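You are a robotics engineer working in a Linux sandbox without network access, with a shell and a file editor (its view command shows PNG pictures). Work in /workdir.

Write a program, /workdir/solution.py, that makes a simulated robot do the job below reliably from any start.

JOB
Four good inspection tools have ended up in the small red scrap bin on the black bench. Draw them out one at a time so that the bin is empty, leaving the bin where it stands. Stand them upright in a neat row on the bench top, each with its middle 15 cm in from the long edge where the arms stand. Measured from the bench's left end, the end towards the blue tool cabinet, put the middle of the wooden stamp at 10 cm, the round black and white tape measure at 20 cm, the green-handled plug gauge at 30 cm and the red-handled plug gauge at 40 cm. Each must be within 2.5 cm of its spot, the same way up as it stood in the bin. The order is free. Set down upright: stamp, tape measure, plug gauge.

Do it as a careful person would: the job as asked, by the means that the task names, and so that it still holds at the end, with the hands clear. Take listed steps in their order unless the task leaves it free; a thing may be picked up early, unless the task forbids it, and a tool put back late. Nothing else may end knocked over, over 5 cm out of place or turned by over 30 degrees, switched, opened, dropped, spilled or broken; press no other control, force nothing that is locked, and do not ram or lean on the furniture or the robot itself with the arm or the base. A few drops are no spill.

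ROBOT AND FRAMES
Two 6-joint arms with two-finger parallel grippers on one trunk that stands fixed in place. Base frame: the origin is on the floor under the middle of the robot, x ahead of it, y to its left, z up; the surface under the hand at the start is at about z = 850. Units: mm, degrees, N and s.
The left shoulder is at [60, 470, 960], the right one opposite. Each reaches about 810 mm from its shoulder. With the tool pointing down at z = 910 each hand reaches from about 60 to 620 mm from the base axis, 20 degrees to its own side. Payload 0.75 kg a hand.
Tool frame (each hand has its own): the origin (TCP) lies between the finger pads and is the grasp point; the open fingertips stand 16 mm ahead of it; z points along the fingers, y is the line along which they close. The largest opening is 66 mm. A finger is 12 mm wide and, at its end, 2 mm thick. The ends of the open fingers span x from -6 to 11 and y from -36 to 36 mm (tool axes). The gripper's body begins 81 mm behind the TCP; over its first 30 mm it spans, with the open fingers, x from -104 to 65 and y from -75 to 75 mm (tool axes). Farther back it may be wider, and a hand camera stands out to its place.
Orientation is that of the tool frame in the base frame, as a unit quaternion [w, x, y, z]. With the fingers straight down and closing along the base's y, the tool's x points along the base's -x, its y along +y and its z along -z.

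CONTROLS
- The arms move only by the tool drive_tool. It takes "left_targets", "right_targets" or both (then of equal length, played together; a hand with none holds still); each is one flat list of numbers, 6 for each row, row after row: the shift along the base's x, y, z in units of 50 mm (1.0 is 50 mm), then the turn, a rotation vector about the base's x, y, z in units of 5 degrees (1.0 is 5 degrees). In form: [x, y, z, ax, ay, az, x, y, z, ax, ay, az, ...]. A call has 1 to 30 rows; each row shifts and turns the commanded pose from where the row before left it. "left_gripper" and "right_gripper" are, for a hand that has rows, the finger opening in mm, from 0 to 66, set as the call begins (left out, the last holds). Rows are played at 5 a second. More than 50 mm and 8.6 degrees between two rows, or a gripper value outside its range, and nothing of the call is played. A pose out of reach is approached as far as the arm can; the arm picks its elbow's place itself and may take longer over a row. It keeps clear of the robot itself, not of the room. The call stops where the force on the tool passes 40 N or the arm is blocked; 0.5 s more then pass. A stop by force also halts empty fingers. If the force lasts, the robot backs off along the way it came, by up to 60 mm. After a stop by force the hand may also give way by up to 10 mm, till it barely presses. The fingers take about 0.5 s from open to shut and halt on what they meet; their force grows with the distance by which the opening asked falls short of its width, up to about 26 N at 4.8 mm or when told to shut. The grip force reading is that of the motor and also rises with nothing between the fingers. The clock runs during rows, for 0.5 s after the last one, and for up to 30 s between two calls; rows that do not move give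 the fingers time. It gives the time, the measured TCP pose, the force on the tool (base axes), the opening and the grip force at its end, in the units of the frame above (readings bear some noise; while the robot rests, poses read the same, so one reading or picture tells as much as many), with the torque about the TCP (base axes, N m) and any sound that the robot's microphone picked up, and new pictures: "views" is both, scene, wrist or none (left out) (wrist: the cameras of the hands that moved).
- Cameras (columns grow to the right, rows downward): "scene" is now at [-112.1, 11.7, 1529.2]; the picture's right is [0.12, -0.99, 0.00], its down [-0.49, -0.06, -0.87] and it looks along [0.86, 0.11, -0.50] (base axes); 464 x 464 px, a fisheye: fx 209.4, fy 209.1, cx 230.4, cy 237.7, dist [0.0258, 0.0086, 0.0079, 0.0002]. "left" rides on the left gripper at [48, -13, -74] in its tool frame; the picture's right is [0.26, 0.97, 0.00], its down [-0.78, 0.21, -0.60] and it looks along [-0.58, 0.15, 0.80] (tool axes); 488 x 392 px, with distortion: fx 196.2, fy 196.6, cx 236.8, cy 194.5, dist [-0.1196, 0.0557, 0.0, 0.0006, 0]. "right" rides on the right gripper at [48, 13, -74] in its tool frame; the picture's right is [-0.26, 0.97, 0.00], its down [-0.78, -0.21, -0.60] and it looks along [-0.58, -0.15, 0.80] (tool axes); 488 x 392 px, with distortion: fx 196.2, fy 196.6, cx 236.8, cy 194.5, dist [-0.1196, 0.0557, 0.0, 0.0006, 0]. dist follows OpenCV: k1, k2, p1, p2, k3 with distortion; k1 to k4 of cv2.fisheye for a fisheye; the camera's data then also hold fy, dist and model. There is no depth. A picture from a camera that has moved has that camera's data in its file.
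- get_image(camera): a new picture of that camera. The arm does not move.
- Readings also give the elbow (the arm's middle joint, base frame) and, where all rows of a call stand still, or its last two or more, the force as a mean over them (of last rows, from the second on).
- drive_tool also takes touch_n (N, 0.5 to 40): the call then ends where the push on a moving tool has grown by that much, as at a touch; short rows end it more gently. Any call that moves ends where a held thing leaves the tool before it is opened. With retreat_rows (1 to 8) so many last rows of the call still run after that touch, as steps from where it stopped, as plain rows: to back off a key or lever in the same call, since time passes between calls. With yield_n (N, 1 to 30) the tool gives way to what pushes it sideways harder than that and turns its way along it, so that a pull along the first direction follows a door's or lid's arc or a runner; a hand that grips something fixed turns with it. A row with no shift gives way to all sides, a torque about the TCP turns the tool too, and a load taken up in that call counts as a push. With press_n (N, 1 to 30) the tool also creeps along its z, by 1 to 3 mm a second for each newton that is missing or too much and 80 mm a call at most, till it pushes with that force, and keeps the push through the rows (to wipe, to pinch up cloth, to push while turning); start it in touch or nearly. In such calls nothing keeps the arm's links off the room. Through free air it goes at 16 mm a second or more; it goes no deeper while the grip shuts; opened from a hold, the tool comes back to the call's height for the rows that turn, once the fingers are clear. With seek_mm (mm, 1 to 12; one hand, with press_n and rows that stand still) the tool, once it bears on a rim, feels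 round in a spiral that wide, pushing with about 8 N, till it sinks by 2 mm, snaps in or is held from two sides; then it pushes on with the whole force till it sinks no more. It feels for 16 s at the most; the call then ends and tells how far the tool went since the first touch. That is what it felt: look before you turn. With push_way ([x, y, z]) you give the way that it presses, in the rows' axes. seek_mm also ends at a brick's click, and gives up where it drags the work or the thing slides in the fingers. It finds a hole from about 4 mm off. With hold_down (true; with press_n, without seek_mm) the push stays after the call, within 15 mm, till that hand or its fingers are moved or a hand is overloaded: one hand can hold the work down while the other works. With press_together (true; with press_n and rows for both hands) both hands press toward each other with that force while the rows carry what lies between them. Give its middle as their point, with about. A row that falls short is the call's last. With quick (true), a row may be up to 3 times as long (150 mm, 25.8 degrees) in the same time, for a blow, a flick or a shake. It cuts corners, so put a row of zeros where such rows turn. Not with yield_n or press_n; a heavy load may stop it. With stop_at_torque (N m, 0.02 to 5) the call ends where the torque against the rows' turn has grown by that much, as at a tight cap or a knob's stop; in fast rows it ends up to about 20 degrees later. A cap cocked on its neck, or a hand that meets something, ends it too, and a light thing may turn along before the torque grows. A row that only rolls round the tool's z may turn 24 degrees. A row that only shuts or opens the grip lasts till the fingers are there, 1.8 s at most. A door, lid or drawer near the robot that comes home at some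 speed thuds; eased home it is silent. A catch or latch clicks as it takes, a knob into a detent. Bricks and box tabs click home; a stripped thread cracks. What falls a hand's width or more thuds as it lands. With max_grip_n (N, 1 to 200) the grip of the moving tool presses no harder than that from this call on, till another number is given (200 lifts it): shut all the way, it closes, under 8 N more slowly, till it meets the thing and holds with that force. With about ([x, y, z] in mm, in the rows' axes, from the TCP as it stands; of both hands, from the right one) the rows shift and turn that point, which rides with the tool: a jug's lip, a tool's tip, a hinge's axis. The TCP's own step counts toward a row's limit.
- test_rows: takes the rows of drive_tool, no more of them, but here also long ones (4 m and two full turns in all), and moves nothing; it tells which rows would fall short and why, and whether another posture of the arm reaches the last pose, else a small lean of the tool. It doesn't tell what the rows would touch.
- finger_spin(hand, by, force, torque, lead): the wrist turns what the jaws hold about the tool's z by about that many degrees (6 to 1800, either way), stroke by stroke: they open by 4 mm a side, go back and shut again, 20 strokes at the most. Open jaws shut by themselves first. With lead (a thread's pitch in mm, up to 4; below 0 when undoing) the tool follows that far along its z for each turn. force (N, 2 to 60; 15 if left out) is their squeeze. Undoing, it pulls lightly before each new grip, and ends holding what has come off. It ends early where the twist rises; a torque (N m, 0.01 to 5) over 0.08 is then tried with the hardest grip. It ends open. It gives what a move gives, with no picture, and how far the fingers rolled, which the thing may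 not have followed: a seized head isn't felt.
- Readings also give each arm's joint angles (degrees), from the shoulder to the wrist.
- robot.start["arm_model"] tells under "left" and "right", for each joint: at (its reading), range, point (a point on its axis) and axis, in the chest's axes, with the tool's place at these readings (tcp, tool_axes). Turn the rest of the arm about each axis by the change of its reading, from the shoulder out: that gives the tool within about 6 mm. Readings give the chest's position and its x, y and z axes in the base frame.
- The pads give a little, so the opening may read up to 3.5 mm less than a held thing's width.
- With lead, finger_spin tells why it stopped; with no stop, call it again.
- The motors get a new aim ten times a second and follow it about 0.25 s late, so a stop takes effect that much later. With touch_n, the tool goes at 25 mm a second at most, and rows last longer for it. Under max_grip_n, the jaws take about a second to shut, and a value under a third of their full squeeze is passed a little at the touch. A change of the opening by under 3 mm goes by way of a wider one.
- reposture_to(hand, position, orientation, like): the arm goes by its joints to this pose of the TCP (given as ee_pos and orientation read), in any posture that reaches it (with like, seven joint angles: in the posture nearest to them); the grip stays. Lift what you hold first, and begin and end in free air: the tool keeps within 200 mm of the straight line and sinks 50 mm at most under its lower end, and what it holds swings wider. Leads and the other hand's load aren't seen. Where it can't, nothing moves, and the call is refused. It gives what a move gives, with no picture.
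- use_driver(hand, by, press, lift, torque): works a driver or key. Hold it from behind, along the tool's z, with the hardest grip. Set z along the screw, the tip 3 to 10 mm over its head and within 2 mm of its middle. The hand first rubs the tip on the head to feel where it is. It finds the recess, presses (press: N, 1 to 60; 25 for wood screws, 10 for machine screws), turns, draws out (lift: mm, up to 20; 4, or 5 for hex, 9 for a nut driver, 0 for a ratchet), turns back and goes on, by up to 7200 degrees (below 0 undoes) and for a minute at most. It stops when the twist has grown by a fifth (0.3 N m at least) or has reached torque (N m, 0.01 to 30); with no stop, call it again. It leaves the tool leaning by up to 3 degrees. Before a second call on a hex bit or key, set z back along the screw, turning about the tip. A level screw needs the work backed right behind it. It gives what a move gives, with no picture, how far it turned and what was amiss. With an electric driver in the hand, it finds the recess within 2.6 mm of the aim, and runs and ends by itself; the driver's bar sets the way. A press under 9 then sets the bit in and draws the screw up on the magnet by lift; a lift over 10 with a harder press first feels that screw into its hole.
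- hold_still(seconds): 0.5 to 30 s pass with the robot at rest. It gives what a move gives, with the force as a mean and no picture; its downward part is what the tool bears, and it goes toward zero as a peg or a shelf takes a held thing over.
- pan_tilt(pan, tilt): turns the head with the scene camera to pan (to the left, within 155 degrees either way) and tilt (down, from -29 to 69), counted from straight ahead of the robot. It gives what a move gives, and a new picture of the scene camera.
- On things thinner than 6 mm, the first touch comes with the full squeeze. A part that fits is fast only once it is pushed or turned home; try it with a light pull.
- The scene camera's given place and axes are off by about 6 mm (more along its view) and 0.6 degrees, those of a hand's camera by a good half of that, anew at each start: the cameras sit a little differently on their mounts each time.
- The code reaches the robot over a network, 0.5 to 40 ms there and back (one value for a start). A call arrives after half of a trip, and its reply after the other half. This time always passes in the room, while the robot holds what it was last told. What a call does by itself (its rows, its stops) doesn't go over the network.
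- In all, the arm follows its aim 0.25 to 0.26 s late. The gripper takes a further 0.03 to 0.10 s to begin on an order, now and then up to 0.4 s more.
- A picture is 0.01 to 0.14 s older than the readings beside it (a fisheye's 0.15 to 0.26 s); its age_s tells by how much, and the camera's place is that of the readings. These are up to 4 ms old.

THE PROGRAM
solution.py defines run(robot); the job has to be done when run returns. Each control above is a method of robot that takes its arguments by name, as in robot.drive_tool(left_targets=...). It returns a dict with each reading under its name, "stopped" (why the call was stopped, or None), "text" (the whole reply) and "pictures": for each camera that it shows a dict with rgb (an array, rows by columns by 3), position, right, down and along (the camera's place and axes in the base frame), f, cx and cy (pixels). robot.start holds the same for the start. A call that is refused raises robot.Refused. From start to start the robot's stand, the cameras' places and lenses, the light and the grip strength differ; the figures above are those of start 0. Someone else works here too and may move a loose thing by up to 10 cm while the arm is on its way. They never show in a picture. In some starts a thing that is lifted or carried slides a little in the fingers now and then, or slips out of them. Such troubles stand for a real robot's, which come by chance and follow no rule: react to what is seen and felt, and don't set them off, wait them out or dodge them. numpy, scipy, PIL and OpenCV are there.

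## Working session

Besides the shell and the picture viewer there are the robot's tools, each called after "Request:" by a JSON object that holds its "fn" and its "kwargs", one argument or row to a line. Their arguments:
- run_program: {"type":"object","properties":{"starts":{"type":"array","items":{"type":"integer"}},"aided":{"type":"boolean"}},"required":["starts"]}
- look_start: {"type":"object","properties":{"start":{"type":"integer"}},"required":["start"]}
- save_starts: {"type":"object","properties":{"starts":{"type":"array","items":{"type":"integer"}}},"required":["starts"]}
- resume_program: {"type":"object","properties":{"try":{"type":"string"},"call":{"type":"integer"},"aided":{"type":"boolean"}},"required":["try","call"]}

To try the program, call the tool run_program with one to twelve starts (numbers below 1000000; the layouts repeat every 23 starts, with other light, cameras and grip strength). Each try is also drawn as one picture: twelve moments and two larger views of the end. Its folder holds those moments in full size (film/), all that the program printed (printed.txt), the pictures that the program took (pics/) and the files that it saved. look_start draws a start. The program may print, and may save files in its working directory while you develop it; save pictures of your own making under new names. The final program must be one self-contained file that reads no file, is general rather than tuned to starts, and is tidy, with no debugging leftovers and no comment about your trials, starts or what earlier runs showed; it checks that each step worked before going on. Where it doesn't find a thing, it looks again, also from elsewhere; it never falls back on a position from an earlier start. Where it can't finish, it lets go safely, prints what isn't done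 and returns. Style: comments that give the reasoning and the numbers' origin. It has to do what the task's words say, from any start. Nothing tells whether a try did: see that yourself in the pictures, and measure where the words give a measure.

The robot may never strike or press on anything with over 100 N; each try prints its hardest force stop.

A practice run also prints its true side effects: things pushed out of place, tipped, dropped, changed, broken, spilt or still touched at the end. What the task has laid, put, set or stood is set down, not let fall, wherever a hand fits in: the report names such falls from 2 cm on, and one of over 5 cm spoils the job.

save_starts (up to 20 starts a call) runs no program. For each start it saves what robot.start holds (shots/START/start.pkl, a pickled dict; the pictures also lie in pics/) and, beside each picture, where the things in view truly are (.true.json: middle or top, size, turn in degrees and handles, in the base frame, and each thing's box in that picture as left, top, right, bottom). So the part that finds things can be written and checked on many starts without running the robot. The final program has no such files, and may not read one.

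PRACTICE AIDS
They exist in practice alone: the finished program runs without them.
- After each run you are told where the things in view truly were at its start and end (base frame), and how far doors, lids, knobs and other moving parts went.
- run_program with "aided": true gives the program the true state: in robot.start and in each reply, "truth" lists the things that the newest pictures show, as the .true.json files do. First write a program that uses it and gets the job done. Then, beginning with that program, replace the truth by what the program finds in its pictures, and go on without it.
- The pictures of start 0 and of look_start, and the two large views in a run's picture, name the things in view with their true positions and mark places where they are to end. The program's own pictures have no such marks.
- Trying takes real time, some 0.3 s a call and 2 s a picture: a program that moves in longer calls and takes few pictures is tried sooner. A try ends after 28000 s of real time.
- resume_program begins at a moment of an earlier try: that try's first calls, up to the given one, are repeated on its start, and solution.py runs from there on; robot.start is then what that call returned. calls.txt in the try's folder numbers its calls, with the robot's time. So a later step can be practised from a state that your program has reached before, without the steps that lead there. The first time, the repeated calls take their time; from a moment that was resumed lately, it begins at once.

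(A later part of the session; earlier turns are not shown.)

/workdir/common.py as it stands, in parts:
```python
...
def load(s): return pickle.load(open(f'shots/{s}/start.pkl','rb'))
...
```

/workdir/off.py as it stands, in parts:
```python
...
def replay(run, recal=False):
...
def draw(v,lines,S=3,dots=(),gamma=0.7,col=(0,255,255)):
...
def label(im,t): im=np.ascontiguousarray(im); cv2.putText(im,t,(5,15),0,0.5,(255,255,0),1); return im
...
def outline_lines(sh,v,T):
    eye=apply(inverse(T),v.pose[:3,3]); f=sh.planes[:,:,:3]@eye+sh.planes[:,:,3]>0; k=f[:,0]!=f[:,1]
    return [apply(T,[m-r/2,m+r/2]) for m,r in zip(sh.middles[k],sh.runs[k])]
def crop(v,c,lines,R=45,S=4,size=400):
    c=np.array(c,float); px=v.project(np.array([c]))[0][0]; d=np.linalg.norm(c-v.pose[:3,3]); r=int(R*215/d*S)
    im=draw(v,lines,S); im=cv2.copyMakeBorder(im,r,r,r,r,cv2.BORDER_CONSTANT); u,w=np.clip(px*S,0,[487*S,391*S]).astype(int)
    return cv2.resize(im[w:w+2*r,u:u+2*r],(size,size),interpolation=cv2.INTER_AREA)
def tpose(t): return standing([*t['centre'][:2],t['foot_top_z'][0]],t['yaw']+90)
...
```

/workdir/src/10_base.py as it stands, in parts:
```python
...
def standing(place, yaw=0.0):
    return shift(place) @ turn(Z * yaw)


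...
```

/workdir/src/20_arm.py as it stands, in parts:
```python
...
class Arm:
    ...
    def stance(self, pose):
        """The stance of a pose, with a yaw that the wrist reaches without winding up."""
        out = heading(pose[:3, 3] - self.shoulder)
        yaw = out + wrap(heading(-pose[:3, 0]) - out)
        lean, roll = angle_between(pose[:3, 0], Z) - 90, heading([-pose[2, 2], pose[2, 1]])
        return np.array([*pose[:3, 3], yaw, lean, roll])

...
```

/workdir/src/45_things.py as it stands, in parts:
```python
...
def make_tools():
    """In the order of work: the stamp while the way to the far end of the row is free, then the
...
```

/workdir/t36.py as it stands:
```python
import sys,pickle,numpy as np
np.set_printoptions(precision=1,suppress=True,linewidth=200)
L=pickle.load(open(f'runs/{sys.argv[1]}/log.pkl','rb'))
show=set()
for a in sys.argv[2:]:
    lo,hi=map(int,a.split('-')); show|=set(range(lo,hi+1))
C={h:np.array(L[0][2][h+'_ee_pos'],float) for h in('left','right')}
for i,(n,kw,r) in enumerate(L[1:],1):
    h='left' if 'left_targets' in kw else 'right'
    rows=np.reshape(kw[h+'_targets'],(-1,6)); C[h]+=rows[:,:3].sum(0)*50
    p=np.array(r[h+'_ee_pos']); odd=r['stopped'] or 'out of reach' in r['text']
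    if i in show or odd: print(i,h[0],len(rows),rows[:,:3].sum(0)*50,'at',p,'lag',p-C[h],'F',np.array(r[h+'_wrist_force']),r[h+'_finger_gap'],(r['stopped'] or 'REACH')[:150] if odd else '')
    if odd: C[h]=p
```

```bash
cd /workdir && echo == 29; sed -n 50,75p runs/016_start29/notes.txt | cut -c1-150; echo == 18; grep -v " bin \| found \(red\|tape\|stamp\)" runs/016_start18/notes.txt | awk '$1>=258' | cut -c1-150 | head -90; for s in 3 6 17; do echo == $s;  grep "DROP\|PRINT" runs/016_start$s/notes.txt; done
```

```text
== 29
213 plan tape  right 45 [ 420.3 -168.6  891.7   88.2   -5.    -0. ] 8 [355.4 -20.3 887.7  90.   -5.   -0. ]
216 found tape  18 [ 420.3 -168.6  852.7] 0 0 0.52
221 found tape  18 [ 420.4 -169.   852.7] 0 0 0.47
227 held tape  [ -1.9   0.8 -13.9] [1.6 0.2 1.2] 0.34
232 held tape  [-0.3  0.4  0.6] [0.2 0.1 0.8] 0.31
241 down tape  -0.6 6.6 31.7
247 found tape  18 [353.9 -22.  848.7] -2 0 0.57
247 plan tape  left 18 [353.9 -22.  881.7 -92.   15.    0. ] 11 [450.4 199.8 881.7 -90.   15.    0. ]
251 found tape  18 [354.5 -23.9 848.7] -3 0 0.48
254 found tape  18 [354.7 -24.3 848.7] -3 0 0.45
258 !! stopped in row 13 (left hand): the held thing left the tool; the commanded pose is now the measured one {'stopped in row 13 (left hand)': 'the 
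258 PRINT tape measure: the left arm was stopped: stopped in row 13 (left hand): the held thing left the tool; the commanded pose is now the measured 
305 bin [ 430.8 -167.4] 0.3 0.43
311 found tape  130 [349.   -6.1 867.7] 15 90 0.36
318 found tape  130 [348.4  -9.6 867.7] -172 90 0.33
325 found tape  130 [315.9  18.4 867.7] -90 90 0.36
331 found tape  130 [354.6 -37.8 883.7] -82 90 0.19
338 found tape  130 [662.9 -38.7 848.7] -17 0 0.18
345 found tape  130 [605.9 -78.4 848.7] -96 0 0.16
352 found tape  130 [286.2  96.6 848.7] 3 0 0.4
359 found tape  130 [ 298.  -158.6  848.7] -180 0 0.19
366 found tape  130 [604.5 234.2 848.7] 1 0 0.2
373 found tape  130 [ 615.7 -323.   848.7] -85 0 0.16
380 found tape  130 [321.3 274.3 848.7] -13 0 0.21
387 found tape  130 [ 333.  -282.9  867.7] -118 90 0.07
394 found tape  130 [606.4 256.2 848.7] 96 0 0.22
== 18
258 found green 130 [366.1  85.4 868.6] -49 95 0.61
258 plan green left 53 [325.  128.7 873.1 -59.8  38.4  19.2] 9 [ 396.9   93.5  909.4 -134.7  -55.2    0. ]
261 found green 18 [373.2  79.4 868.6] -49 95 0.4
261 found green 110 [373.2  79.4 868.6] -49 95 0.4
261 plan green left 52 [331.8 122.5 873.1 -59.5  38.4  19.2] 9 [ 396.9   93.5  909.4 -134.7  -55.2    0. ]
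264 found green 18 [387.8  60.4 868.6] -50 95 0.39
264 found green 110 [278.7 182.8 868.6] 133 95 0.44
264 plan green left 65 [344.7 101.9 874.2 -69.7  33.9  36.9] 9 [ 395.3   91.9  909.1 -134.7  -55.8    0. ]
267 found green 18 [381.7  65.4 868.6] -51 95 0.33
267 found green 110 [279.7 189.6 868.6] 130 95 0.27
267 plan green left 104 [ 375.4   80.5  875.2 -211.2  -33.9   36.9] 9 [394.8 100.6 865.4   0.3  55.8   0. ]
268 !! None {'left hand out of reach, approached as far as the arm can': 'row 23 (row 23: joint 6 at its end (1 is at the shoulder); short by 4.0 mm a
269 !! None {'left hand out of reach, approached as far as the arm can': 'row 1 (row 1: joint 6 at its end (1 is at the shoulder); short by 6.0 mm and
270 !! None {'left hand out of reach, approached as far as the arm can': 'row 1 (row 1: joint 6 at its end (1 is at the shoulder); short by 4.0 mm and
271 !! None {'left hand out of reach, approached as far as the arm can': 'row 1 (row 1: joint 6 at its end (1 is at the shoulder); short by 4.0 mm and
272 !! None {'left hand out of reach, approached as far as the arm can': 'row 1 (row 1: joint 6 at its end (1 is at the shoulder); short by 4.0 mm and
274 found green 18 [371.7 134.3 850.4] 5 0 0.0
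274 found green 110 [254.6 118.5 868.6] 158 95 0.08
274 PRINT green plug gauge: it is not where it should be
281 found green 130 [367.7  84.  868.6] -49 95 0.58
281 plan green left 53 [326.4 127.3 873.1 -59.7  38.4  19.2] 9 [ 396.9   93.5  909.4 -134.7  -55.2   -0. ]
284 found green 18 [277.6 183.4 868.6] 134 95 0.49
284 plan green left 42 [318.8 140.2 868.2 -46.4 -40.   -0. ] 9 [403.9 105.4 909.9 -89.7  55.   -0. ]
287 found green 18 [367.6  84.2 868.6] -49 95 0.53
287 plan green left 53 [326.5 127.6 873.1 -60.   38.4  19.2] 9 [ 396.9   93.5  909.4 -134.7  -55.2    0. ]
290 found green 18 [278.  183.4 868.6] 133 95 0.5
290 plan green left 42 [319.  140.  868.2 -46.7 -40.   -0. ] 9 [403.9 105.4 909.9 -89.7  55.   -0. ]
293 found green 18 [366.8  84.3 868.6] -49 95 0.53
293 PRINT green plug gauge: it is somewhere else at each look
294 !! None {'left hand out of reach, approached as far as the arm can': 'row 1 (row 1: joint 5 at its end (1 is at the shoulder); short by 10.0 mm an
295 !! None {'left hand out of reach, approached as far as the arm can': 'row 2 (row 2: joint 5 at its end (1 is at the shoulder); short by 5.0 mm and
296 !! None {'left hand out of reach, approached as far as the arm can': 'row 1 (row 1: joint 5 at its end (1 is at the shoulder); short by 22.0 mm an
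297 !! None {'left hand out of reach, approached as far as the arm can': 'row 1 (row 1: joint 5 at its end (1 is at the shoulder); short by 27.0 mm an
298 !! None {'left hand out of reach, approached as far as the arm can': 'row 1 (row 1: joint 5 at its end (1 is at the shoulder); short by 41.0 mm an
299 !! None {'left hand out of reach, approached as far as the arm can': 'row 1 (row 1: joint 5 at its end (1 is at the shoulder); short by 11.0 mm an
300 !! None {'left hand out of reach, approached as far as the arm can': 'row 1 (row 1: joint 5 at its end (1 is at the shoulder); short by 21.0 mm an
301 !! None {'left hand out of reach, approached as far as the arm can': 'row 1 (row 1: joint 5 at its end (1 is at the shoulder); short by 31.0 mm an
302 !! None {'left hand out of reach, approached as far as the arm can': 'row 1 (row 1: joint 5 at its end (1 is at the shoulder); short by 44.0 mm an
303 !! None {'left hand out of reach, approached as far as the arm can': 'row 1 (row 1: joint 5 at its end (1 is at the shoulder); short by 10.0 mm an
304 !! None {'left hand out of reach, approached as far as the arm can': 'row 1 (row 1: joint 5 at its end (1 is at the shoulder); short by 19.0 mm an
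305 !! None {'left hand out of reach, approached as far as the arm can': 'row 1 (row 1: joint 5 at its end (1 is at the shoulder); short by 30.0 mm an
306 !! None {'left hand out of reach, approached as far as the arm can': 'row 1 (row 1: joint 5 at its end (1 is at the shoulder); short by 38.0 mm an
307 !! None {'left hand out of reach, approached as far as the arm can': 'row 1 (row 1: joint 5 at its end (1 is at the shoulder); short by 6.0 mm and
308 !! None {'left hand out of reach, approached as far as the arm can': 'row 1 (row 1: joint 5 at its end (1 is at the shoulder); short by 14.0 mm an
309 !! None {'left hand out of reach, approached as far as the arm can': 'row 1 (row 1: joint 5 at its end (1 is at the shoulder); short by 22.0 mm an
310 !! None {'left hand out of reach, approached as far as the arm can': 'row 1 (row 1: joint 5 at its end (1 is at the shoulder); short by 30.0 mm an
311 !! None {'left hand out of reach, approached as far as the arm can': 'row 1 (row 1: joint 5 at its end (1 is at the shoulder); short by 8.0 mm and
312 !! None {'left hand out of reach, approached as far as the arm can': 'row 1 (row 1: joint 5 at its end (1 is at the shoulder); short by 16.0 mm an
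313 !! None {'left hand out of reach, approached as far as the arm can': 'row 1 (row 1: joint 5 at its end (1 is at the shoulder); short by 24.0 mm an
314 !! None {'left hand out of reach, approached as far as the arm can': 'row 1 (row 1: joint 5 at its end (1 is at the shoulder); short by 7.0 mm and
315 !! None {'left hand out of reach, approached as far as the arm can': 'row 1 (row 1: joint 5 at its end (1 is at the shoulder); short by 15.0 mm an
316 !! None {'left hand out of reach, approached as far as the arm can': 'row 1 (row 1: joint 5 at its end (1 is at the shoulder); short by 22.0 mm an
322 found green 130 [369.3  83.1 868.6] -48 95 0.54
322 plan green left 52 [327.7 126.1 873.1 -59.3  38.4  19.2] 9 [ 396.9   93.5  909.4 -134.7  -55.2    0. ]
325 found green 18 [279.2 182.9 868.6] 133 95 0.46
325 plan green left 47 [319.9 139.1 869.2 -43.  -39.8   6.5] 9 [403.9 106.5 909.8 -89.7  55.   -0. ]
328 found green 18 [369.4  83.8 868.6] -48 95 0.55
328 plan green left 65 [334.3 116.4 874.  -65.4  35.7  31.2] 9 [ 396.6   93.2  897.3 -134.7  -55.5    0. ]
331 found green 18 [372.1  80.  868.6] -49 95 0.4
331 found green 110 [383.8  66.8 868.6] -49 95 0.37
336 found green 18 [279.1 179.  868.6] 135 95 0.43
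336 plan green left 43 [321.1 136.6 868.2 -45.3 -40.   -0. ] 9 [403.9 105.5 909.9 -89.7  55.    0. ]
341 found green 18 [368.4  83.5 868.6] -49 95 0.52
341 PRINT green plug gauge: it is somewhere else at each look
342 !! None {'left hand out of reach, approached as far as the arm can': 'row 3 (row 3: joint 5 at its end (1 is at the shoulder); short by 5.0 mm and
343 !! None {'left hand out of reach, approached as far as the arm can': 'row 1 (row 1: joint 5 at its end (1 is at the shoulder); short by 12.0 mm an
344 !! None {'left hand out of reach, approached as far as the arm can': 'row 1 (row 1: joint 5 at its end (1 is at the shoulder); short by 23.0 mm an
345 !! None {'left hand out of reach, approached as far as the arm can': 'row 1 (row 1: joint 5 at its end (1 is at the shoulder); short by 33.0 mm an
346 !! None {'left hand out of reach, approached as far as the arm can': 'row 1 (row 1: joint 5 at its end (1 is at the shoulder); short by 7.0 mm and
347 !! None {'left hand out of reach, approached as far as the arm can': 'row 1 (row 1: joint 5 at its end (1 is at the shoulder); short by 19.0 mm an
348 !! None {'left hand out of reach, approached as far as the arm can': 'row 1 (row 1: joint 5 at its end (1 is at the shoulder); short by 30.0 mm an
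349 !! None {'left hand out of reach, approached as far as the arm can': 'row 1 (row 1: joint 5 at its end (1 is at the shoulder); short by 38.0 mm an
350 !! None {'left hand out of reach, approached as far as the arm can': 'row 1 (row 1: joint 5 at its end (1 is at the shoulder); short by 7.0 mm and
351 !! None {'left hand out of reach, approached as far as the arm can': 'row 1 (row 1: joint 5 at its end (1 is at the shoulder); short by 15.0 mm an
352 !! None {'left hand out of reach, approached as far as the arm can': 'row 1 (row 1: joint 5 at its end (1 is at the shoulder); short by 22.0 mm an
353 !! None {'left hand out of reach, approached as far as the arm can': 'row 1 (row 1: joint 5 at its end (1 is at the shoulder); short by 30.0 mm an
354 !! None {'left hand out of reach, approached as far as the arm can': 'row 1 (row 1: joint 5 at its end (1 is at the shoulder); short by 8.0 mm and
355 !! None {'left hand out of reach, approached as far as the arm can': 'row 1 (row 1: joint 5 at its end (1 is at the shoulder); short by 16.0 mm an
356 !! None {'left hand out of reach, approached as far as the arm can': 'row 1 (row 1: joint 5 at its end (1 is at the shoulder); short by 23.0 mm an
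357 !! None {'left hand out of reach, approached as far as the arm can': 'row 1 (row 1: joint 5 at its end (1 is at the shoulder); short by 9.0 mm and
358 !! None {'left hand out of reach, approached as far as the arm can': 'row 1 (row 1: joint 5 at its end (1 is at the shoulder); short by 19.0 mm an
359 !! None {'left hand out of reach, approached as far as the arm can': 'row 1 (row 1: joint 5 at its end (1 is at the shoulder); short by 9.0 mm and
360 !! None {'left hand out of reach, approached as far as the arm can': 'row 1 (row 1: joint 5 at its end (1 is at the shoulder); short by 17.0 mm an
366 found green 130 [370.1  83.8 868.6] -48 95 0.54
366 plan green left 51 [328.  126.2 873.1 -58.6  38.4  19.2] 9 [ 396.9   93.5  909.4 -134.7  -55.2    0. ]
369 found green 18 [278.2 183.6 868.6] 133 95 0.46
369 plan green left 42 [319.2 140.1 868.2 -46.6 -40.   -0. ] 9 [403.9 105.5 909.9 -89.7  55.   -0. ]
372 found green 18 [369.3  83.5 868.6] -49 95 0.52
372 plan green left 56 [327.  125.7 873.7 -62.7  37.2  25.3] 9 [ 396.3   92.9  909.3 -134.7  -55.3    0. ]
375 found green 18 [279.4 181.5 868.6] 134 95 0.49
== 3
108 PRINT green plug gauge: it is not where it should be
170 PRINT green plug gauge: the right arm was stopped: stopped in row 13 (right hand): the held thing left the tool; the commanded pose is now the measured one
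381 PRINT green plug gauge: it is somewhere else at each look
490 DROP [363.9, -2.5, 946.8]
492 PRINT green plug gauge: the left arm was stopped: the held thing left the tool
573 PRINT green plug gauge: the left arm was stopped: stopped in row 2 (left hand): the held thing left the tool; the commanded pose is now the measured one
717 PRINT Done: the bin is empty and the four tools stand in their row.
== 6
163 PRINT green plug gauge: the right arm was stopped: stopped in row 14 (right hand): the held thing left the tool; the commanded pose is now the measured one
227 PRINT green plug gauge: the right arm was stopped: stopped in row 1 (right hand): the held thing left the tool; the commanded pose is now the measured one
433 PRINT green plug gauge: it is somewhere else at each look
719 PRINT tape measure: the left arm was stopped: stopped in row 1 (left hand): the force on the tool passed its limit at 40 N (the readings are from after the stop); the commanded pose is now the measured one
751 PRINT Done: the bin is empty and the four tools stand in their row.
== 17
54 DROP [309.2, -178.1, 957.3]
56 PRINT stamp: the right arm was stopped: the held thing left the tool
252 PRINT red plug gauge: the right arm was stopped: stopped in row 1 (right hand): the held thing left the tool; the commanded pose is now the measured one
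415 PRINT Done: the bin is empty and the four tools stand in their row.
```

```bash
cd /workdir && cat > heights.py <<'E'
import sys,glob,pickle,numpy as np
for d in sorted(glob.glob(f'runs/{sys.argv[1]}_start*'),key=lambda d:int(d.split('start')[1])):
    L=pickle.load(open(d+'/log.pkl','rb')); out=[]; cur=None
    for i,(n,kw,r) in enumerate(L):
        if not kw: continue
        h='left' if 'left_targets' in kw else 'right'
        g=kw.get(h+'_gripper'); p=r.get(h+'_ee_pos')
        if g==0 and cur is None: cur=[h[0],p[2],p[2],round(r[h+'_finger_gap']),round(p[1])]
        elif g and cur: out.append(f'{cur[0]}{cur[3]}@{cur[4]}:+{cur[2]-cur[1]:.0f}'); cur=None
        elif cur: cur[2]=max(cur[2],p[2])
    print(d[5:],' '.join(out))
E
python heights.py 016; python heights.py 015; python heights.py 013; cat sweep.py; sed -n 1,80p sim.py
```

```text
016_start3 r26@-175:+158 l25@-20:+37 r17@-144:+97 r15@-145:+152 l15@-22:+30 l0@18:+0 l17@103:+34 l15@107:+77 r15@-208:+164 r32@-175:+156 l32@-21:+57
016_start6 r26@-171:+157 l26@-21:+34 r17@-140:+126 r17@-139:+146 r15@-137:+158 l15@-18:+77 r15@-200:+156 r32@-170:+157 l32@-20:+148
016_start17 r26@-175:+49 r0@-177:+0 r28@-181:+157 l26@-19:+40 r17@-144:+157 l15@-21:+50 r17@-205:+226 l15@-5:+34 r32@-177:+168 l32@-10:+43
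016_start18 r26@-172:+158 l26@-11:+37 r17@-138:+152 l17@-14:+32 l0@55:+0 r17@-200:+153 r32@-170:+158 l32@-13:+70 l0@103:+0 l0@105:+0 l0@105:+0
016_start21 r26@-166:+156 r0@-18:+0 r17@-140:+154 l17@-22:+118 r15@-199:+151 r32@-169:+157 l32@-23:+123
016_start24 r25@-167:+158 l28@-13:+40 r17@-138:+171 l17@-10:+35 r17@-200:+179 r32@-169:+159 l32@-7:+46
016_start29 r25@-171:+158 l25@-20:+34 r17@-139:+11 r15@-142:+162 l15@-27:+44 r15@-198:+193 r32@-171:+183 l32@-25:+136
016_start35 r25@-166:+160 l26@-19:+33 r17@-134:+154 l17@-23:+30 r17@-198:+153 r32@-164:+152 l32@-21:+43
015_start15 r26@-165:+157 l26@-14:+48 r15@-141:+156 r16@-200:+202 r32@-167:+161 l32@-13:+78
015_start16 r26@-162:+158 l26@-14:+45 r17@-133:+27 r0@-132:+0 r17@-134:+154 l17@-17:+34 r17@-192:+154 r32@-162:+158 l32@-14:+54
015_start23 r26@-171:+154 l27@-18:+38 r17@-140:+155 r0@-112:+0 r17@-135:+153 l15@-20:+37 r15@-199:+154 r32@-171:+154 l32@-19:+143
015_start26 r25@-175:+158 r0@-173:+0 r26@-174:+157 l25@-23:+40 r17@-145:+159 l17@-19:+30 r15@-209:+153 r32@-176:+155 l32@-20:+52
015_start29 r26@-169:+156 l26@-20:+36 r17@-140:+19 r17@-141:+126 r15@-54:+157
015_start32 r26@-174:+155 l25@-19:+36 l0@-4:+0 l26@-27:+53 r17@-142:+156 l15@-16:+30 r15@-209:+159 r32@-174:+155 l32@-21:+149
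015_start38 r26@-165:+18 r0@-166:+0 r26@-166:+158 l26@-10:+44 r15@-142:+156 r15@-201:+156 r32@-169:+155 l32@15:+38
015_start39 r26@-161:+159 l26@-25:+43 r17@-133:+152 l17@-26:+32 l0@66:+0 l17@143:+85 r15@-190:+126 r17@-193:+153 r32@-162:+157 l32@-14:+45
013_start25 r26@-179:+158 l26@1:+40 r17@-146:+153 l17@2:+32 r17@-208:+172 r32@-179:+156 l32@6:+46
013_start26 r25@-175:+158 l25@1:+37 r17@-144:+152 l15@-2:+31 r15@-206:+151 r32@-173:+153 l32@-2:+41
013_start27 r26@-170:+158 l26@-3:+42 r16@-140:+156 r15@-204:+157 r32@-172:+159 l32@0:+47
013_start28 r26@-180:+158 l26@4:+39 r15@-152:+157 r15@-211:+152 r32@-180:+157 l32@4:+62
013_start29 r26@-169:+157 l25@-4:+37 r17@-139:+160 l15@-1:+35 r17@-198:+157 r32@-172:+162 l32@-6:+44
013_start30 r26@-168:+159 l25@7:+40 r15@-138:+158 r15@-198:+155 r32@-169:+158 l32@0:+46
013_start31 r26@-164:+158 l26@8:+38 r17@-137:+154 l17@11:+31 r17@-197:+154 r32@-165:+157 l32@6:+43
013_start32 r25@-173:+156 l25@2:+37 r17@-143:+156 l17@5:+62 r15@-206:+153 r32@-172:+73 r32@-180:+153 l32@0:+61
013_start33 r26@-174:+158 l27@-2:+42 r15@-144:+156 r17@-205:+193 r32@-173:+158 l32@0:+46
013_start34 r26@-176:+159 l26@5:+41 r17@-145:+201 l17@2:+34 r16@-206:+151 r32@-176:+155 l32@7:+47
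013_start35 r25@-165:+158 l26@1:+34 r17@-137:+157 l15@-2:+31 r15@-195:+154 r32@-167:+160 l32@3:+43
013_start36 r27@-161:+158 l26@1:+42 r17@-135:+158 r17@-189:+157 r32@-163:+157 l32@0:+47
from sim import *
import multiprocessing as mp, off, signal
def one(k):
    g=np.random.default_rng(k); e=(0,0,-50,-100)[k%4]
    J,W=world(e); d=[*g.uniform(-10,10,2),g.uniform(-3,3)]; M=standing(d,g.uniform(-1,1))
    def noisy(p,a,b): return moved(p,[*g.normal(0,a,2),0],Z*g.normal(0,b))
    W.bench=noisy(M@W.bench,2,0.2); W.bin=noisy(M@W.bin,0.8,0.3)
    for t in W.tools: t.pose=noisy(M@t.pose,0.7,1.5 if t.symmetry>5 else 15)
    got=[]; off.note=lambda *a: got.append(a); o=f'{k:3} {e:4} {W.bin[0,3]-430-e:3.0f} {W.bin[1,3]+170:3.0f}'; t0=time.time()
    for t in W.tools:
        try:
            while not W.is_placed(t) and t.moves<4:
                arm,load=J.plan(t)
                tg=min([(l,*plan_set_down(arm,load,q,W.solids(t))) for l,q in W.destinations(t,arm,J.arms)],key=lambda p:p[0]+p[1])[2]
                R=plan_route(arm,arm.stance(load.hand_at(t.pose)),arm.stance(load.hand_at(tg)),load.points,W.obstacles(t))
                a=got[-1]
                o+=f' |{t.name[0]}{a[2][0]} {a[3]:2} h{inverse(load.held)[2,3]:.0f} r{min(a[5],9)} o{overreach(arm,R):.0f}'
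                t.pose=noisy(tg,1.5,2); t.was_set_down=True; t.moves+=1
        except Trouble as x: o+=' |FAIL'
    return o+f' {time.time()-t0:.0f}s'
if __name__=='__main__':
    with mp.Pool(2) as p:
        for o in p.imap_unordered(one,range(int(sys.argv[1]),int(sys.argv[2]))): print(o,flush=True)
from off import *
import off
L0=pickle.load(open('runs/008_start1/log.pkl','rb'))[0][2]
def world(e):
    J=Job(Fake(L0)); W=J.world; W.bench=shift([300+e,400,850]); W.bin=shift([430+e,-170,850])
    for t,p in zip(W.tools,((355,-170),(490,-140),(490,-200),(420,-170))): t.pose=shift([p[0]+e,p[1],854])
    return J,W
def place(J,t):
    W=J.world; n=0
    try:
        while not W.is_placed(t) and n<5:
            arm,load=J.plan(t); n+=1
            t.pose=min([(l,*plan_set_down(arm,load,g,W.solids(t))) for l,g in W.destinations(t,arm,J.arms)],key=lambda p:p[0]+p[1])[2]; t.was_set_down=True
        return str(n)
    except Trouble: return f'X{n}'
if __name__=='__main__':
  for e in(0,-50,-100):
    J,W=world(e); t0=time.time()
    for t in W.tools: place(J,t)
    print(time.time()-t0)
```

```bash
cd /workdir && cat off.py recorder.py; cat src/30_view.py | sed -n 1,75p; ls runs/016_start18 runs/016_start18/pics | head -30; ls *.py
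```

```text
"""offline harness: replays a log into Views with cached calibration"""
import glob, os, pickle, sys, time, json
from common import sheet
for f in sorted(glob.glob('src/*.py')): exec(compile(open(f).read(), f, 'exec'), globals())
np.set_printoptions(precision=1,suppress=True,linewidth=200)
class Fake:
    def __init__(s,start): s.start=start
def replay(run, recal=False):
    ncal=18 if run<"009" else 22
    L=pickle.load(open(f'runs/{run}/log.pkl','rb'))
    link=Link(Fake(L[0][2])); A={n:Arm(link,n) for n in('right','left')}
    tags={}
    if os.path.exists(f'runs/{run}/notes.txt'):
        for l in open(f'runs/{run}/notes.txt'):
            w=l.split()
            if w and w[0].isdigit(): tags.setdefault(int(w[0]),' '.join(w[1:3]))
    V=[];T={}
    for i,(n,kw,r) in enumerate(L):
        link.reply={**link.reply,**r}
        for t in r.get('truth',[]): T={**T,t['name']:t}
        for c,p in r.get('pictures',{}).items():
            v=View(p,A.get(c)); v.i=i; v.cam=c; v.tag=tags.get(i,''); v.T=T; v.seen={t['name'] for t in r.get('truth',[])}; v.call=n; V.append(v)
    S=[v for v in V if v.call=='drive_tool' and v.arm][:ncal]
    f=f'runs/{run}/err.pkl'
    if recal or not os.path.exists(f):
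        pts=calibrate(list(A.values()),S); pickle.dump(([a.errors for a in A.values()],pts),open(f,'wb'))
    E,pts=pickle.load(open(f,'rb'))
    for a,e in zip(A.values(),E): a.errors=e
    for v in V:
        if v.arm: v.correct(v.arm.errors)
    return L,A,V,S,pts
def dens(P): P=np.array(P,float); return np.vstack([np.linspace(a,b,8) for a,b in zip(P,P[1:])])
def draw(v,lines,S=3,dots=(),gamma=0.7,col=(0,255,255)):
    im=cv2.resize(v.rgb,None,fx=S,fy=S,interpolation=cv2.INTER_CUBIC); im=(255*(im/255)**gamma).astype(np.uint8)
    for l in lines:
        px,ok=v.project(dens(l))
        for a,b,o,p in zip(px,px[1:],ok,ok[1:]):
            if o and p: cv2.line(im,tuple(np.round(((a+.5)*S-.5)*16).astype(int)),tuple(np.round(((b+.5)*S-.5)*16).astype(int)),col,1,cv2.LINE_AA,4)
    if len(dots):
        px,ok=v.project(np.array(dots))
        for a in px[ok]: cv2.circle(im,tuple(np.round(((a+.5)*S-.5)*16).astype(int)),16,(255,255,0),-1,cv2.LINE_AA,4)
    return im
def label(im,t): im=np.ascontiguousarray(im); cv2.putText(im,t,(5,15),0,0.5,(255,255,0),1); return im
def rect(c,a,b): return np.array([[a,b,0],[a,-b,0],[-a,-b,0],[-a,b,0],[a,b,0]])+c
def circ(c,r,ax=2,n=24):
    a=np.linspace(0,2*np.pi,n+1); P=np.zeros((n+1,3)); P[:,(ax+1)%3]=r*np.sin(a); P[:,(ax+2)%3]=r*np.cos(a); return P+c
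RUNS=['007_start0']+[f'008_start{k}' for k in range(1,13)]
def outline_lines(sh,v,T):
    eye=apply(inverse(T),v.pose[:3,3]); f=sh.planes[:,:,:3]@eye+sh.planes[:,:,3]>0; k=f[:,0]!=f[:,1]
    return [apply(T,[m-r/2,m+r/2]) for m,r in zip(sh.middles[k],sh.runs[k])]
def crop(v,c,lines,R=45,S=4,size=400):
    c=np.array(c,float); px=v.project(np.array([c]))[0][0]; d=np.linalg.norm(c-v.pose[:3,3]); r=int(R*215/d*S)
    im=draw(v,lines,S); im=cv2.copyMakeBorder(im,r,r,r,r,cv2.BORDER_CONSTANT); u,w=np.clip(px*S,0,[487*S,391*S]).astype(int)
    return cv2.resize(im[w:w+2*r,u:u+2*r],(size,size),interpolation=cv2.INTER_AREA)
def tpose(t): return standing([*t['centre'][:2],t['foot_top_z'][0]],t['yaw']+90)
def note(*a): print(*a)


class Recorder:
    def __init__(self, robot):
        self.robot, self.start, self.Refused = robot, robot.start, robot.Refused
        self.log = [("start", {}, robot.start)]
        self.notes = open("notes.txt", "w")
    def note(self, *a):
        print(len(self.log) - 1, *a, file=self.notes, flush=True)
    def __getattr__(self, name):
        def call(**kw):
            r = getattr(self.robot, name)(**kw)
            self.log.append((name, kw, r))
            odd = {k: v for k, v in r.items() if k not in self.start and "allow a turn" not in k and "mean force" not in k and k not in ("taken", "stops so far")}
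            if r["stopped"] or odd: self.note("!!", r["stopped"], odd)
            return r
        return call

_job = globals().get("job") or run
def run(robot):
    import pickle, traceback, time
    np.set_printoptions(suppress=True, precision=1, linewidth=200)
    rec = Recorder(robot); globals()["note"] = rec.note
    globals()["print"] = lambda *a, **k: __import__("builtins").print(*a, **k) if k else rec.note("PRINT", *a)
    try: _job(rec)
    except Exception: rec.note("CRASH", traceback.format_exc())
    finally: rec.note("cpu", time.process_time()); pickle.dump(rec.log, open("log.pkl", "wb"))
# ---------------------------------------------------------------------------------------------
# Pictures, and the calibration of the arms from them
# ---------------------------------------------------------------------------------------------


class View:
    """A picture with its camera's pose (x right, y down, z along the view)."""

    def __init__(self, picture, arm=None):
        self.rgb, self.arm = np.asarray(picture["rgb"]), arm
        self.fisheye = picture["model"] == "fisheye"
        self.dist = np.array(picture["dist"], float)
        self.lens = np.array([[picture["f"], 0, picture["cx"]],
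                              [0, picture["fy"], picture["cy"]], [0, 0, 1]])
        self.pose = shift(picture["position"])
        self.pose[:3, :3] = np.transpose([picture[k] for k in ("right", "down", "along")])
        smooth = cv2.GaussianBlur(np.float32(self.rgb), (0, 0), 0.6)
        # Fingers, bench and floor are grey and fill much of a picture: they give the colour cast.
        low, high = smooth.min(axis=2), smooth.max(axis=2)
        grey = smooth[(low > 0.5 * high + 5) & (high < 240)]
        cast = np.median(grey / grey.mean(axis=1, keepdims=True), axis=0)
        self.layers = np.dstack([smooth / cast, np.ones(self.rgb.shape[:2], np.float32)])
        if arm:
            self.reading, self.gap = arm.reading, arm.gap
            self.joints = arm.joints(self.reading)
            self.mount = inverse(self.reading) @ self.pose
            self.correct(arm.errors)
            free = np.ones(self.rgb.shape[:2], np.uint8)
            for side in (-1, 1):
                outline = self.project(apply(self.hand, finger_points(arm.gap, (side,))))[0]
                cv2.fillConvexPoly(free, cv2.convexHull(outline.astype(np.int32)), 0)
            self.layers[..., 3] = free

    def unmasked(self):
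        """The view for a thing that is held: that lies before the fingers, not behind them."""
        self.layers[..., 3] = 1
        return self

    def correct(self, errors):
        self.hand = Arm.correction(self.joints, errors) @ self.reading
        self.pose = self.hand @ shift(errors[12:15]) @ self.mount @ turn(errors[15:18])

    def rays(self, pixels):
        """Unit directions of pixels, in the camera's axes."""
        pixels = np.asarray(pixels, float).reshape(-1, 1, 2)
        if self.fisheye:
            flat = cv2.fisheye.undistortPoints(pixels, self.lens, self.dist)
        else:
            flat = cv2.undistortPointsIter(pixels, self.lens, self.dist, None, None, (3, 50, 1e-6))
        return unit(np.c_[flat[:, 0], np.ones(len(flat))])

    def project(self, points):
        """The pixels of points (any shape, last axis 3), and which of them are in the picture."""
        x, y, z = np.moveaxis((points - self.pose[:3, 3]) @ self.pose[:3, :3], -1, 0)
        off = np.hypot(x, y) + 1e-9
        ahead = z > 0.3 * off
        if self.fisheye:
            angle = np.arctan2(off, z)
            scale = angle * np.polyval([*self.dist[::-1], 1], angle ** 2) / off
            u, v = x * scale, y * scale
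        else:
            k1, k2, p1, p2, k3 = self.dist
            x, y = np.array([x, y]) / np.maximum(z, 0.3 * off)
            r2 = x * x + y * y
            scale = 1 + r2 * (k1 + r2 * (k2 + r2 * k3)) + 2 * (p1 * y + p2 * x)
            u, v = x * scale + p2 * r2, y * scale + p1 * r2
        u, v = self.lens[0, 0] * u + self.lens[0, 2], self.lens[1, 1] * v + self.lens[1, 2]
        rows, columns = self.rgb.shape[:2]
        return np.stack([u, v], -1), ahead & (u > 0) & (u < columns - 1) & (v > 0) & (v < rows - 1)

    def sample(self, points):
        """The colours at points (any shape), and which of the points no finger hides."""
        pixels, inside = self.project(points)
        count = inside.size
        flat = np.zeros((count // 1000 + 1, 1000, 2), np.float32)  # remap takes no long rows
runs/016_start18:
calls.txt
film
film.png
log.pkl
notes.txt
pics
printed.txt
solution.py

runs/016_start18/pics:
000_left.json
000_left.png
000_right.json
000_right.png
000_scene.json
000_scene.png
003_right.json
003_right.png
006_right.json
006_right.png
008_right.json
008_right.png
010_right.json
010_right.png
013_right.json
013_right.png
015_right.json
015_right.png
018_right.json
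cal.py
calls.py
common.py
dropper.py
drops.py
ed.py
head.py
heights.py
off.py
proto_job.py
recorder.py
score.py
sfm.py
shifter.py
show.py
sim.py
solution.py
sweep.py
t1.py
t10.py
t11.py
t12.py
t13.py
t14.py
t15.py
t16.py
t17.py
t18.py
t19.py
t2.py
t20.py
t21.py
t21b.py
t22.py
t22b.py
t23.py
t24.py
t25.py
t26.py
t27.py
t28.py
t29.py
t3.py
t30.py
t31.py
t32.py
t33.py
t34.py
t35.py
t36.py
t37.py
t38.py
t39.py
t4.py
t40.py
t41.py
t42.py
t43.py
t44.py
t45.py
t46.py
t5.py
t6.py
t7.py
t8.py
t9.py
```

```bash
cd /workdir && cat common.py | head -30; cat > t47.py <<'E'
from off import *
L,A,V,S,pts=replay('016_start18')
t=make_tools()[1]; ims=[]
for v in V:
    if v.i in (258,261,264,267,284,287):
        T=v.T['green plug gauge']; print(v.i,T['centre'],T.get('yaw'),T['tilt'],A['left'].stance(v.hand))
        P=standing([*T['centre'][:2],850],131)@t.lying[0]
        ims.append(label(cv2.resize(draw(v,outline_lines(t.shape,v,P),2),(610,490)),str(v.i)))
cv2.imwrite('o.png',np.vstack([np.hstack(ims[:3]),np.hstack(ims[3:])])[...,::-1])
E
python t47.py
```

```text
import pickle, json, numpy as np, cv2
def load(s): return pickle.load(open(f'shots/{s}/start.pkl','rb'))
def truth(s):
    T={}
    for c in ('scene','left','right'):
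        for t in json.load(open(f'shots/{s}/pics/000_{c}.true.json'))['things']: T.setdefault(t['name'],t)
    return T
def sheet(ims,cols,name,scale=1):
    ims=[cv2.resize(i,None,fx=scale,fy=scale,interpolation=cv2.INTER_CUBIC) for i in ims]
    h=max(i.shape[0] for i in ims); w=max(i.shape[1] for i in ims)
    rows=(len(ims)+cols-1)//cols
    out=np.zeros((rows*h,cols*w,3),np.uint8)
    for k,i in enumerate(ims): out[k//cols*h:k//cols*h+i.shape[0],k%cols*w:k%cols*w+i.shape[1]]=i
    cv2.imwrite(name,out[:,:,::-1])
from scipy.spatial.transform import Rotation as Rot
from scipy.optimize import least_squares
np.set_printoptions(precision=2,suppress=True,linewidth=200)
def camR(p): 
    M=np.c_[p['right'],p['down'],p['along']]; u,_,v=np.linalg.svd(M); return u@v
def proj(p,X,R=None,t=None):
    R=camR(p) if R is None else R; t=p['position'] if t is None else t
    c=(np.asarray(X,float)-t)@R; d=p['dist']
    if p['model']=='fisheye':
        r=np.hypot(c[...,0],c[...,1])+1e-9; th=np.arctan2(r,c[...,2]); k=th*(1+d[0]*th**2+d[1]*th**4+d[2]*th**6+d[3]*th**8)/r
        x,y=c[...,0]*k,c[...,1]*k
    else:
        a,b=c[...,0]/c[...,2],c[...,1]/c[...,2]; r2=a*a+b*b; k=1+d[0]*r2+d[1]*r2*r2
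        x=a*k+2*d[2]*a*b+d[3]*(r2+2*a*a); y=b*k+d[2]*(r2+2*b*b)+2*d[3]*a*b
    return np.stack([p['f']*x+p['cx'],p['fy']*y+p['cy']],-1)
def hpose(r,h):
258 [326.0, 126.0, 863.0] -135.0 94 [ 342.4   59.9 1057.7  -13.4   -0.5    1. ]
261 [326.0, 126.0, 863.0] -135.0 94 [325.  129.8 927.8 -60.   37.6  18.9]
264 [326.0, 126.0, 863.0] -135.0 94 [330.  125.6 935.1 -59.9  38.3  18.8]
267 [326.0, 126.0, 863.0] -135.0 94 [345.7 105.2 934.3 -69.9  33.6  36.2]
284 [326.0, 126.0, 863.0] -135.0 94 [324.9 124.9 935.3 -59.9  34.4  20.7]
287 [326.0, 126.0, 863.0] -135.0 94 [317.4 139.2 942.4 -48.  -42.7   0.8]
```

View /workdir/o.png

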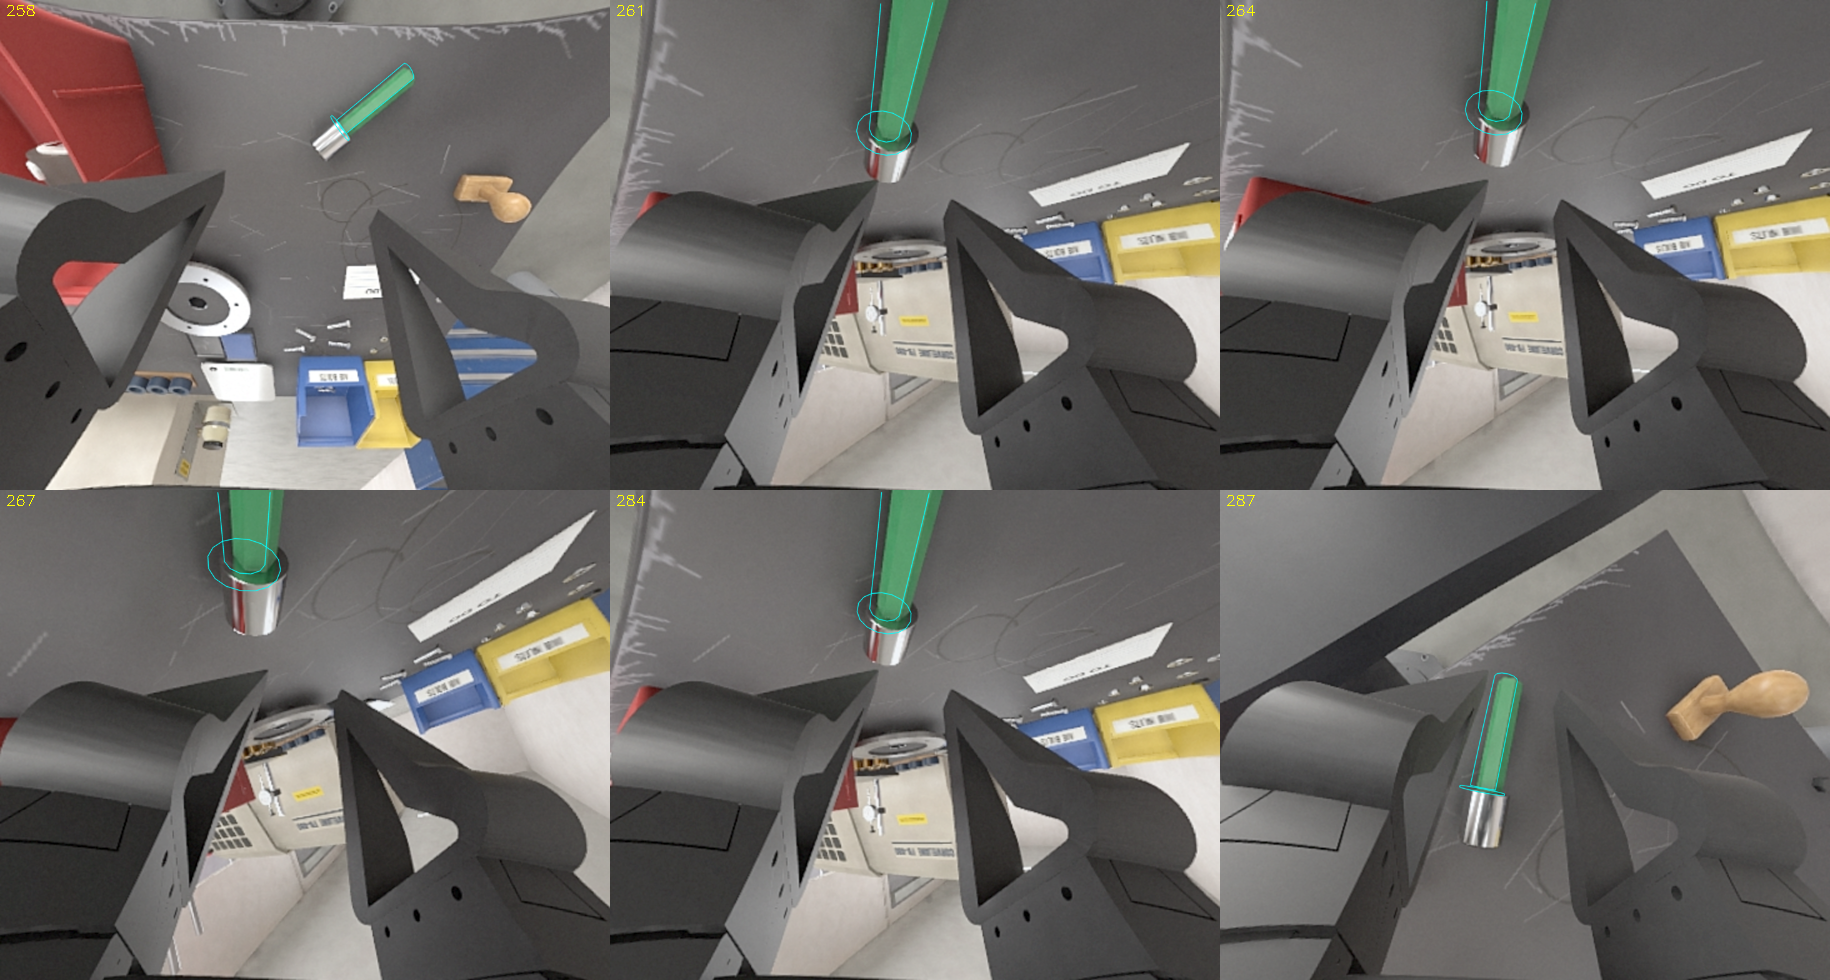

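```bash
cd /workdir && cat ed.py; awk '$1>=170 && $1<=440' runs/016_start3/notes.txt | cut -c1-130 | grep -v "red p\|tape"; echo; awk '$1>=227 && $1<=500' runs/016_start6/notes.txt | cut -c1-130 | grep -v "red p\|tape"; python t36.py 016_start6 712-724
```

```text
def sub(f,a,b):
    f='src/'+f; s=open(f).read(); assert s.count(a)==1,(f,s.count(a),a); open(f,'w').write(s.replace(a,b))
170 !! stopped in row 13 (right hand): the held thing left the tool; the commanded pose is now the measured one {'stopped in row 1
170 PRINT green plug gauge: the right arm was stopped: stopped in row 13 (right hand): the held thing left the tool; the commanded
217 bin [ 435.8 -167.6] 0.7 0.54
223 found green 130 [ 489.5 -137.1  851.7] 0 0 0.45
223 plan green right 59 [ 489.5 -137.1  939.7   74.7   20.    -0. ] 11 [358.  -17.2 935.7  60.5  20.   -0. ]
226 found green 18 [ 488.9 -138.3  851.7] 6 0 0.28
226 found green 110 [ 489.1 -138.1  851.7] 7 0 0.28
229 found green 18 [ 491.7 -129.   851.7] -3 0 0.29
229 found green 110 [ 492.1 -129.3  851.7] 17 0 0.29
276 bin [ 435.9 -167.6] 0.4 0.51
276 plan green right 50 [ 491.7 -129.   931.7   62.2   20.    -0. ] 9 [358.  -17.2 927.7  15.5  20.   -0. ]
279 found green 18 [ 488.6 -137.2  851.7] 11 0 0.36
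279 found green 110 [ 488.9 -137.1  851.7] -10 0 0.35
324 bin [ 436.3 -167.5] 0.6 0.52
324 plan green right 53 [ 488.6 -137.2  931.7   76.1   20.    -0. ] 8 [358.  -17.2 927.7  15.5  20.   -0. ]
327 found green 18 [ 489.3 -138.   851.7] 7 0 0.26
327 found green 110 [ 489.4 -137.9  851.7] 7 0 0.26
331 found green 18 [ 491.6 -128.7  851.7] -3 0 0.29
331 found green 110 [ 491.4 -129.1  851.7] -2 0 0.29
378 bin [ 435.8 -167.6] 0.6 0.53
378 plan green right 55 [ 491.6 -128.7  931.7   62.3   20.     0. ] 8 [358.  -17.2 927.7  15.5  20.    0. ]
381 found green 18 [ 489.2 -137.2  851.7] -9 0 0.38
381 found green 110 [ 489.3 -137.2  851.7] -8 0 0.38
381 PRINT green plug gauge: it is somewhere else at each look
426 bin [ 436.2 -167.4] 0.5 0.53
432 found green 130 [ 489.9 -137.1  851.7] -6 0 0.41
438 found green 130 [ 489.2 -137.3  851.7] -4 0 0.47
438 plan green right 50 [ 489.2 -137.3  931.7   70.6   20.    -0. ] 9 [358.  -17.2 927.7  15.5  20.   -0. ]

227 !! stopped in row 1 (right hand): the held thing left the tool; the commanded pose is now the measured one {'stopped in row 1 
227 PRINT green plug gauge: the right arm was stopped: stopped in row 1 (right hand): the held thing left the tool; the commanded 
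274 bin [ 431.7 -166.9] -0.1 0.51
280 found green 130 [ 486.8 -133.6  854.4] 8 0 0.43
280 plan green right 49 [ 486.8 -133.6  934.4   67.6   20.    -0. ] 9 [356.9 -18.9 930.4  15.1  20.   -0. ]
283 found green 18 [ 488.5 -126.2  854.4] -4 0 0.28
283 found green 110 [ 490.1 -124.3  854.4] -23 0 0.29
329 bin [ 431.7 -166.9] -0.1 0.51
329 plan green right 49 [ 488.5 -126.2  934.4   65.6   25.    -0. ] 9 [356.9 -18.9 930.4   0.1  25.   -0. ]
332 found green 18 [ 486.5 -134.1  854.4] -3 0 0.34
332 found green 110 [ 486.5 -134.   854.4] -3 0 0.35
377 bin [ 431.7 -167. ] 0.1 0.5
377 plan green right 49 [ 486.5 -134.1  934.4   66.9   20.     0. ] 10 [356.9 -18.9 930.4  15.1  20.    0. ]
380 found green 18 [ 485.7 -134.1  854.4] -2 0 0.3
380 found green 110 [ 485.5 -134.4  854.4] 19 0 0.31
384 found green 18 [ 489.7 -125.1  854.4] 10 0 0.32
384 found green 110 [ 489.6 -125.2  854.4] 10 0 0.32
430 bin [ 432.1 -166.9] 0.3 0.52
430 plan green right 60 [ 489.7 -125.1  942.4   70.2   25.    -0. ] 9 [356.9 -18.9 938.4  15.1  25.   -0. ]
433 found green 18 [ 485.5 -134.5  854.4] -25 0 0.29
433 found green 110 [ 485.5 -134.7  854.4] 20 0 0.3
433 PRINT green plug gauge: it is somewhere else at each look
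478 bin [ 432.1 -166.9] 0.3 0.52
484 found green 130 [ 486.5 -133.4  854.4] 1 0 0.47
484 plan green right 55 [ 486.5 -133.4  934.4   75.9   20.     0. ] 8 [356.9 -18.9 930.4  15.1  20.    0. ]
487 found green 18 [ 490.1 -122.   854.4] 3 0 0.28
487 found green 110 [ 490.1 -121.9  854.4] 3 0 0.28
163 r 14 [  0.   0. 157.] at [ 492.8 -138.4 1070.7] lag [ -0.6   2.9 -27.4] F [17.4 11.7  9.3] 0.0 stopped in row 14 (right hand): the held thing left the tool; the commanded pose is now the measured one
227 r 2 [-0.8 -3.2 12.2] at [ 489.5 -137.6 1086.7] lag [ -1.8   2.3 -10.8] F [6.6 4.5 6.7] 0.0 stopped in row 1 (right hand): the held thing left the tool; the commanded pose is now the measured one
712 l 1 [ 0.4 -1.4 -8.3] at [353.1 -19.  880.9] lag [ -8.4  14.1 -10.6] F [-5.7  7.9  2.4] 47.1 
713 l 1 [ 2.  -1.6  4.3] at [355.3 -19.4 883.7] lag [ -8.2  15.3 -12.1] F [-14.   21.5  -2. ] 47.1 
714 l 4 [0. 0. 0.] at [356.4 -19.9 883.7] lag [ -7.1  14.8 -12.1] F [-5.3  7.3  2. ] 31.7 
715 l 12 [  0.    0.  133.4] at [ 358.3  -20.7 1005.8] lag [ -5.2  14.  -23.4] F [-14.4  23.1 -13.1] 31.7 
716 l 1 [-1.7  1.6 11.3] at [ 358.   -20.5 1016.2] lag [ -3.8  12.6 -24.3] F [-15.1  22.7 -13.3] 31.7 
717 l 1 [0. 0. 0.] at [ 358.   -20.7 1016.9] lag [ -3.8  12.4 -23.6] F [-14.6  21.5 -14.3] 31.7 
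718 l 3 [-8.9 13.5 29.7] at [ 351.   -10.2 1031.8] lag [ -1.9   9.4 -38.4] F [ 20.6 -29.9   7.5] 31.7 
719 l 2 [-2.4  4.  14.7] at [ 350.3   -9.  1031.7] lag [ -0.2   6.6 -53.3] F [-14.4  20.5 -13.1] 31.7 stopped in row 1 (left hand): the force on the tool passed its limit at 40 N (the readings are from after the stop); the commanded pose is now the mea
720 l 4 [0. 0. 0.] at [ 350.4   -9.  1031.6] lag [ 0.1  0.  -0.1] F [-3.8  5.7 -3.9] 31.7 
721 l 1 [0. 0. 0.] at [ 350.4   -9.  1031.6] lag [ 0.1  0.  -0.1] F [-4.5  5.2 -4.2] 31.7 
722 l 22 [103.6 219.3 -72.8] at [451.6 210.2 956.7] lag [-2.3 -0.1 -2.2] F [12.1 -7.1  1.2] 31.5 
723 l 1 [0. 0. 0.] at [451.7 210.1 956.4] lag [-2.2 -0.2 -2.5] F [11.9 -7.6  1.6] 31.5 
724 l 4 [  2.1   0.1 -40. ] at [453.  210.6 929.5] lag [-3.   0.2 10.7] F [ 2.8 -2.3  3.5] 31.5 
```

```bash
cd /workdir && cat > t48.py <<'E'
from off import *
ims=[]
for run,ii in (('016_start3',(226,229,279)),('016_start6',(283,384,487))):
  L,A,V,S,pts=replay(run); t=make_tools()[1]
  for v in V:
    if v.i in ii:
        T=v.T['green plug gauge']; print(v.i,T['centre'],T['tilt'],v.arm.stance(v.hand))
        P=tpose(T); c=np.array(T['centre'])
        ims.append(label(np.vstack([crop(v,c,[],45,size=300),crop(v,c,outline_lines(t.shape,v,P),45,size=300)]),str(v.i)))
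cv2.imwrite('o.png',np.hstack(ims)[...,::-1])
E
python t48.py
```

```text
226 [485.0, -140.0, 911.0] 0 [ 488.6 -137.6 1027.4   74.4   20.1    0.3]
229 [485.0, -140.0, 911.0] 0 [ 487.9 -138.4  988.7   76.4   20.    -0.2]
279 [485.0, -140.0, 911.0] 0 [ 492.1 -128.1 1026.    61.4   19.8   -0.1]
283 [485.0, -137.0, 911.0] 0 [ 486.8 -134.3 1015.8   67.3   19.1    1. ]
384 [485.0, -137.0, 911.0] 0 [ 486.  -134.3  989.6   68.6   20.4   -0.1]
487 [485.0, -137.0, 911.0] 0 [ 481.8 -129.5 1017.1   75.7   19.6    1.4]
```

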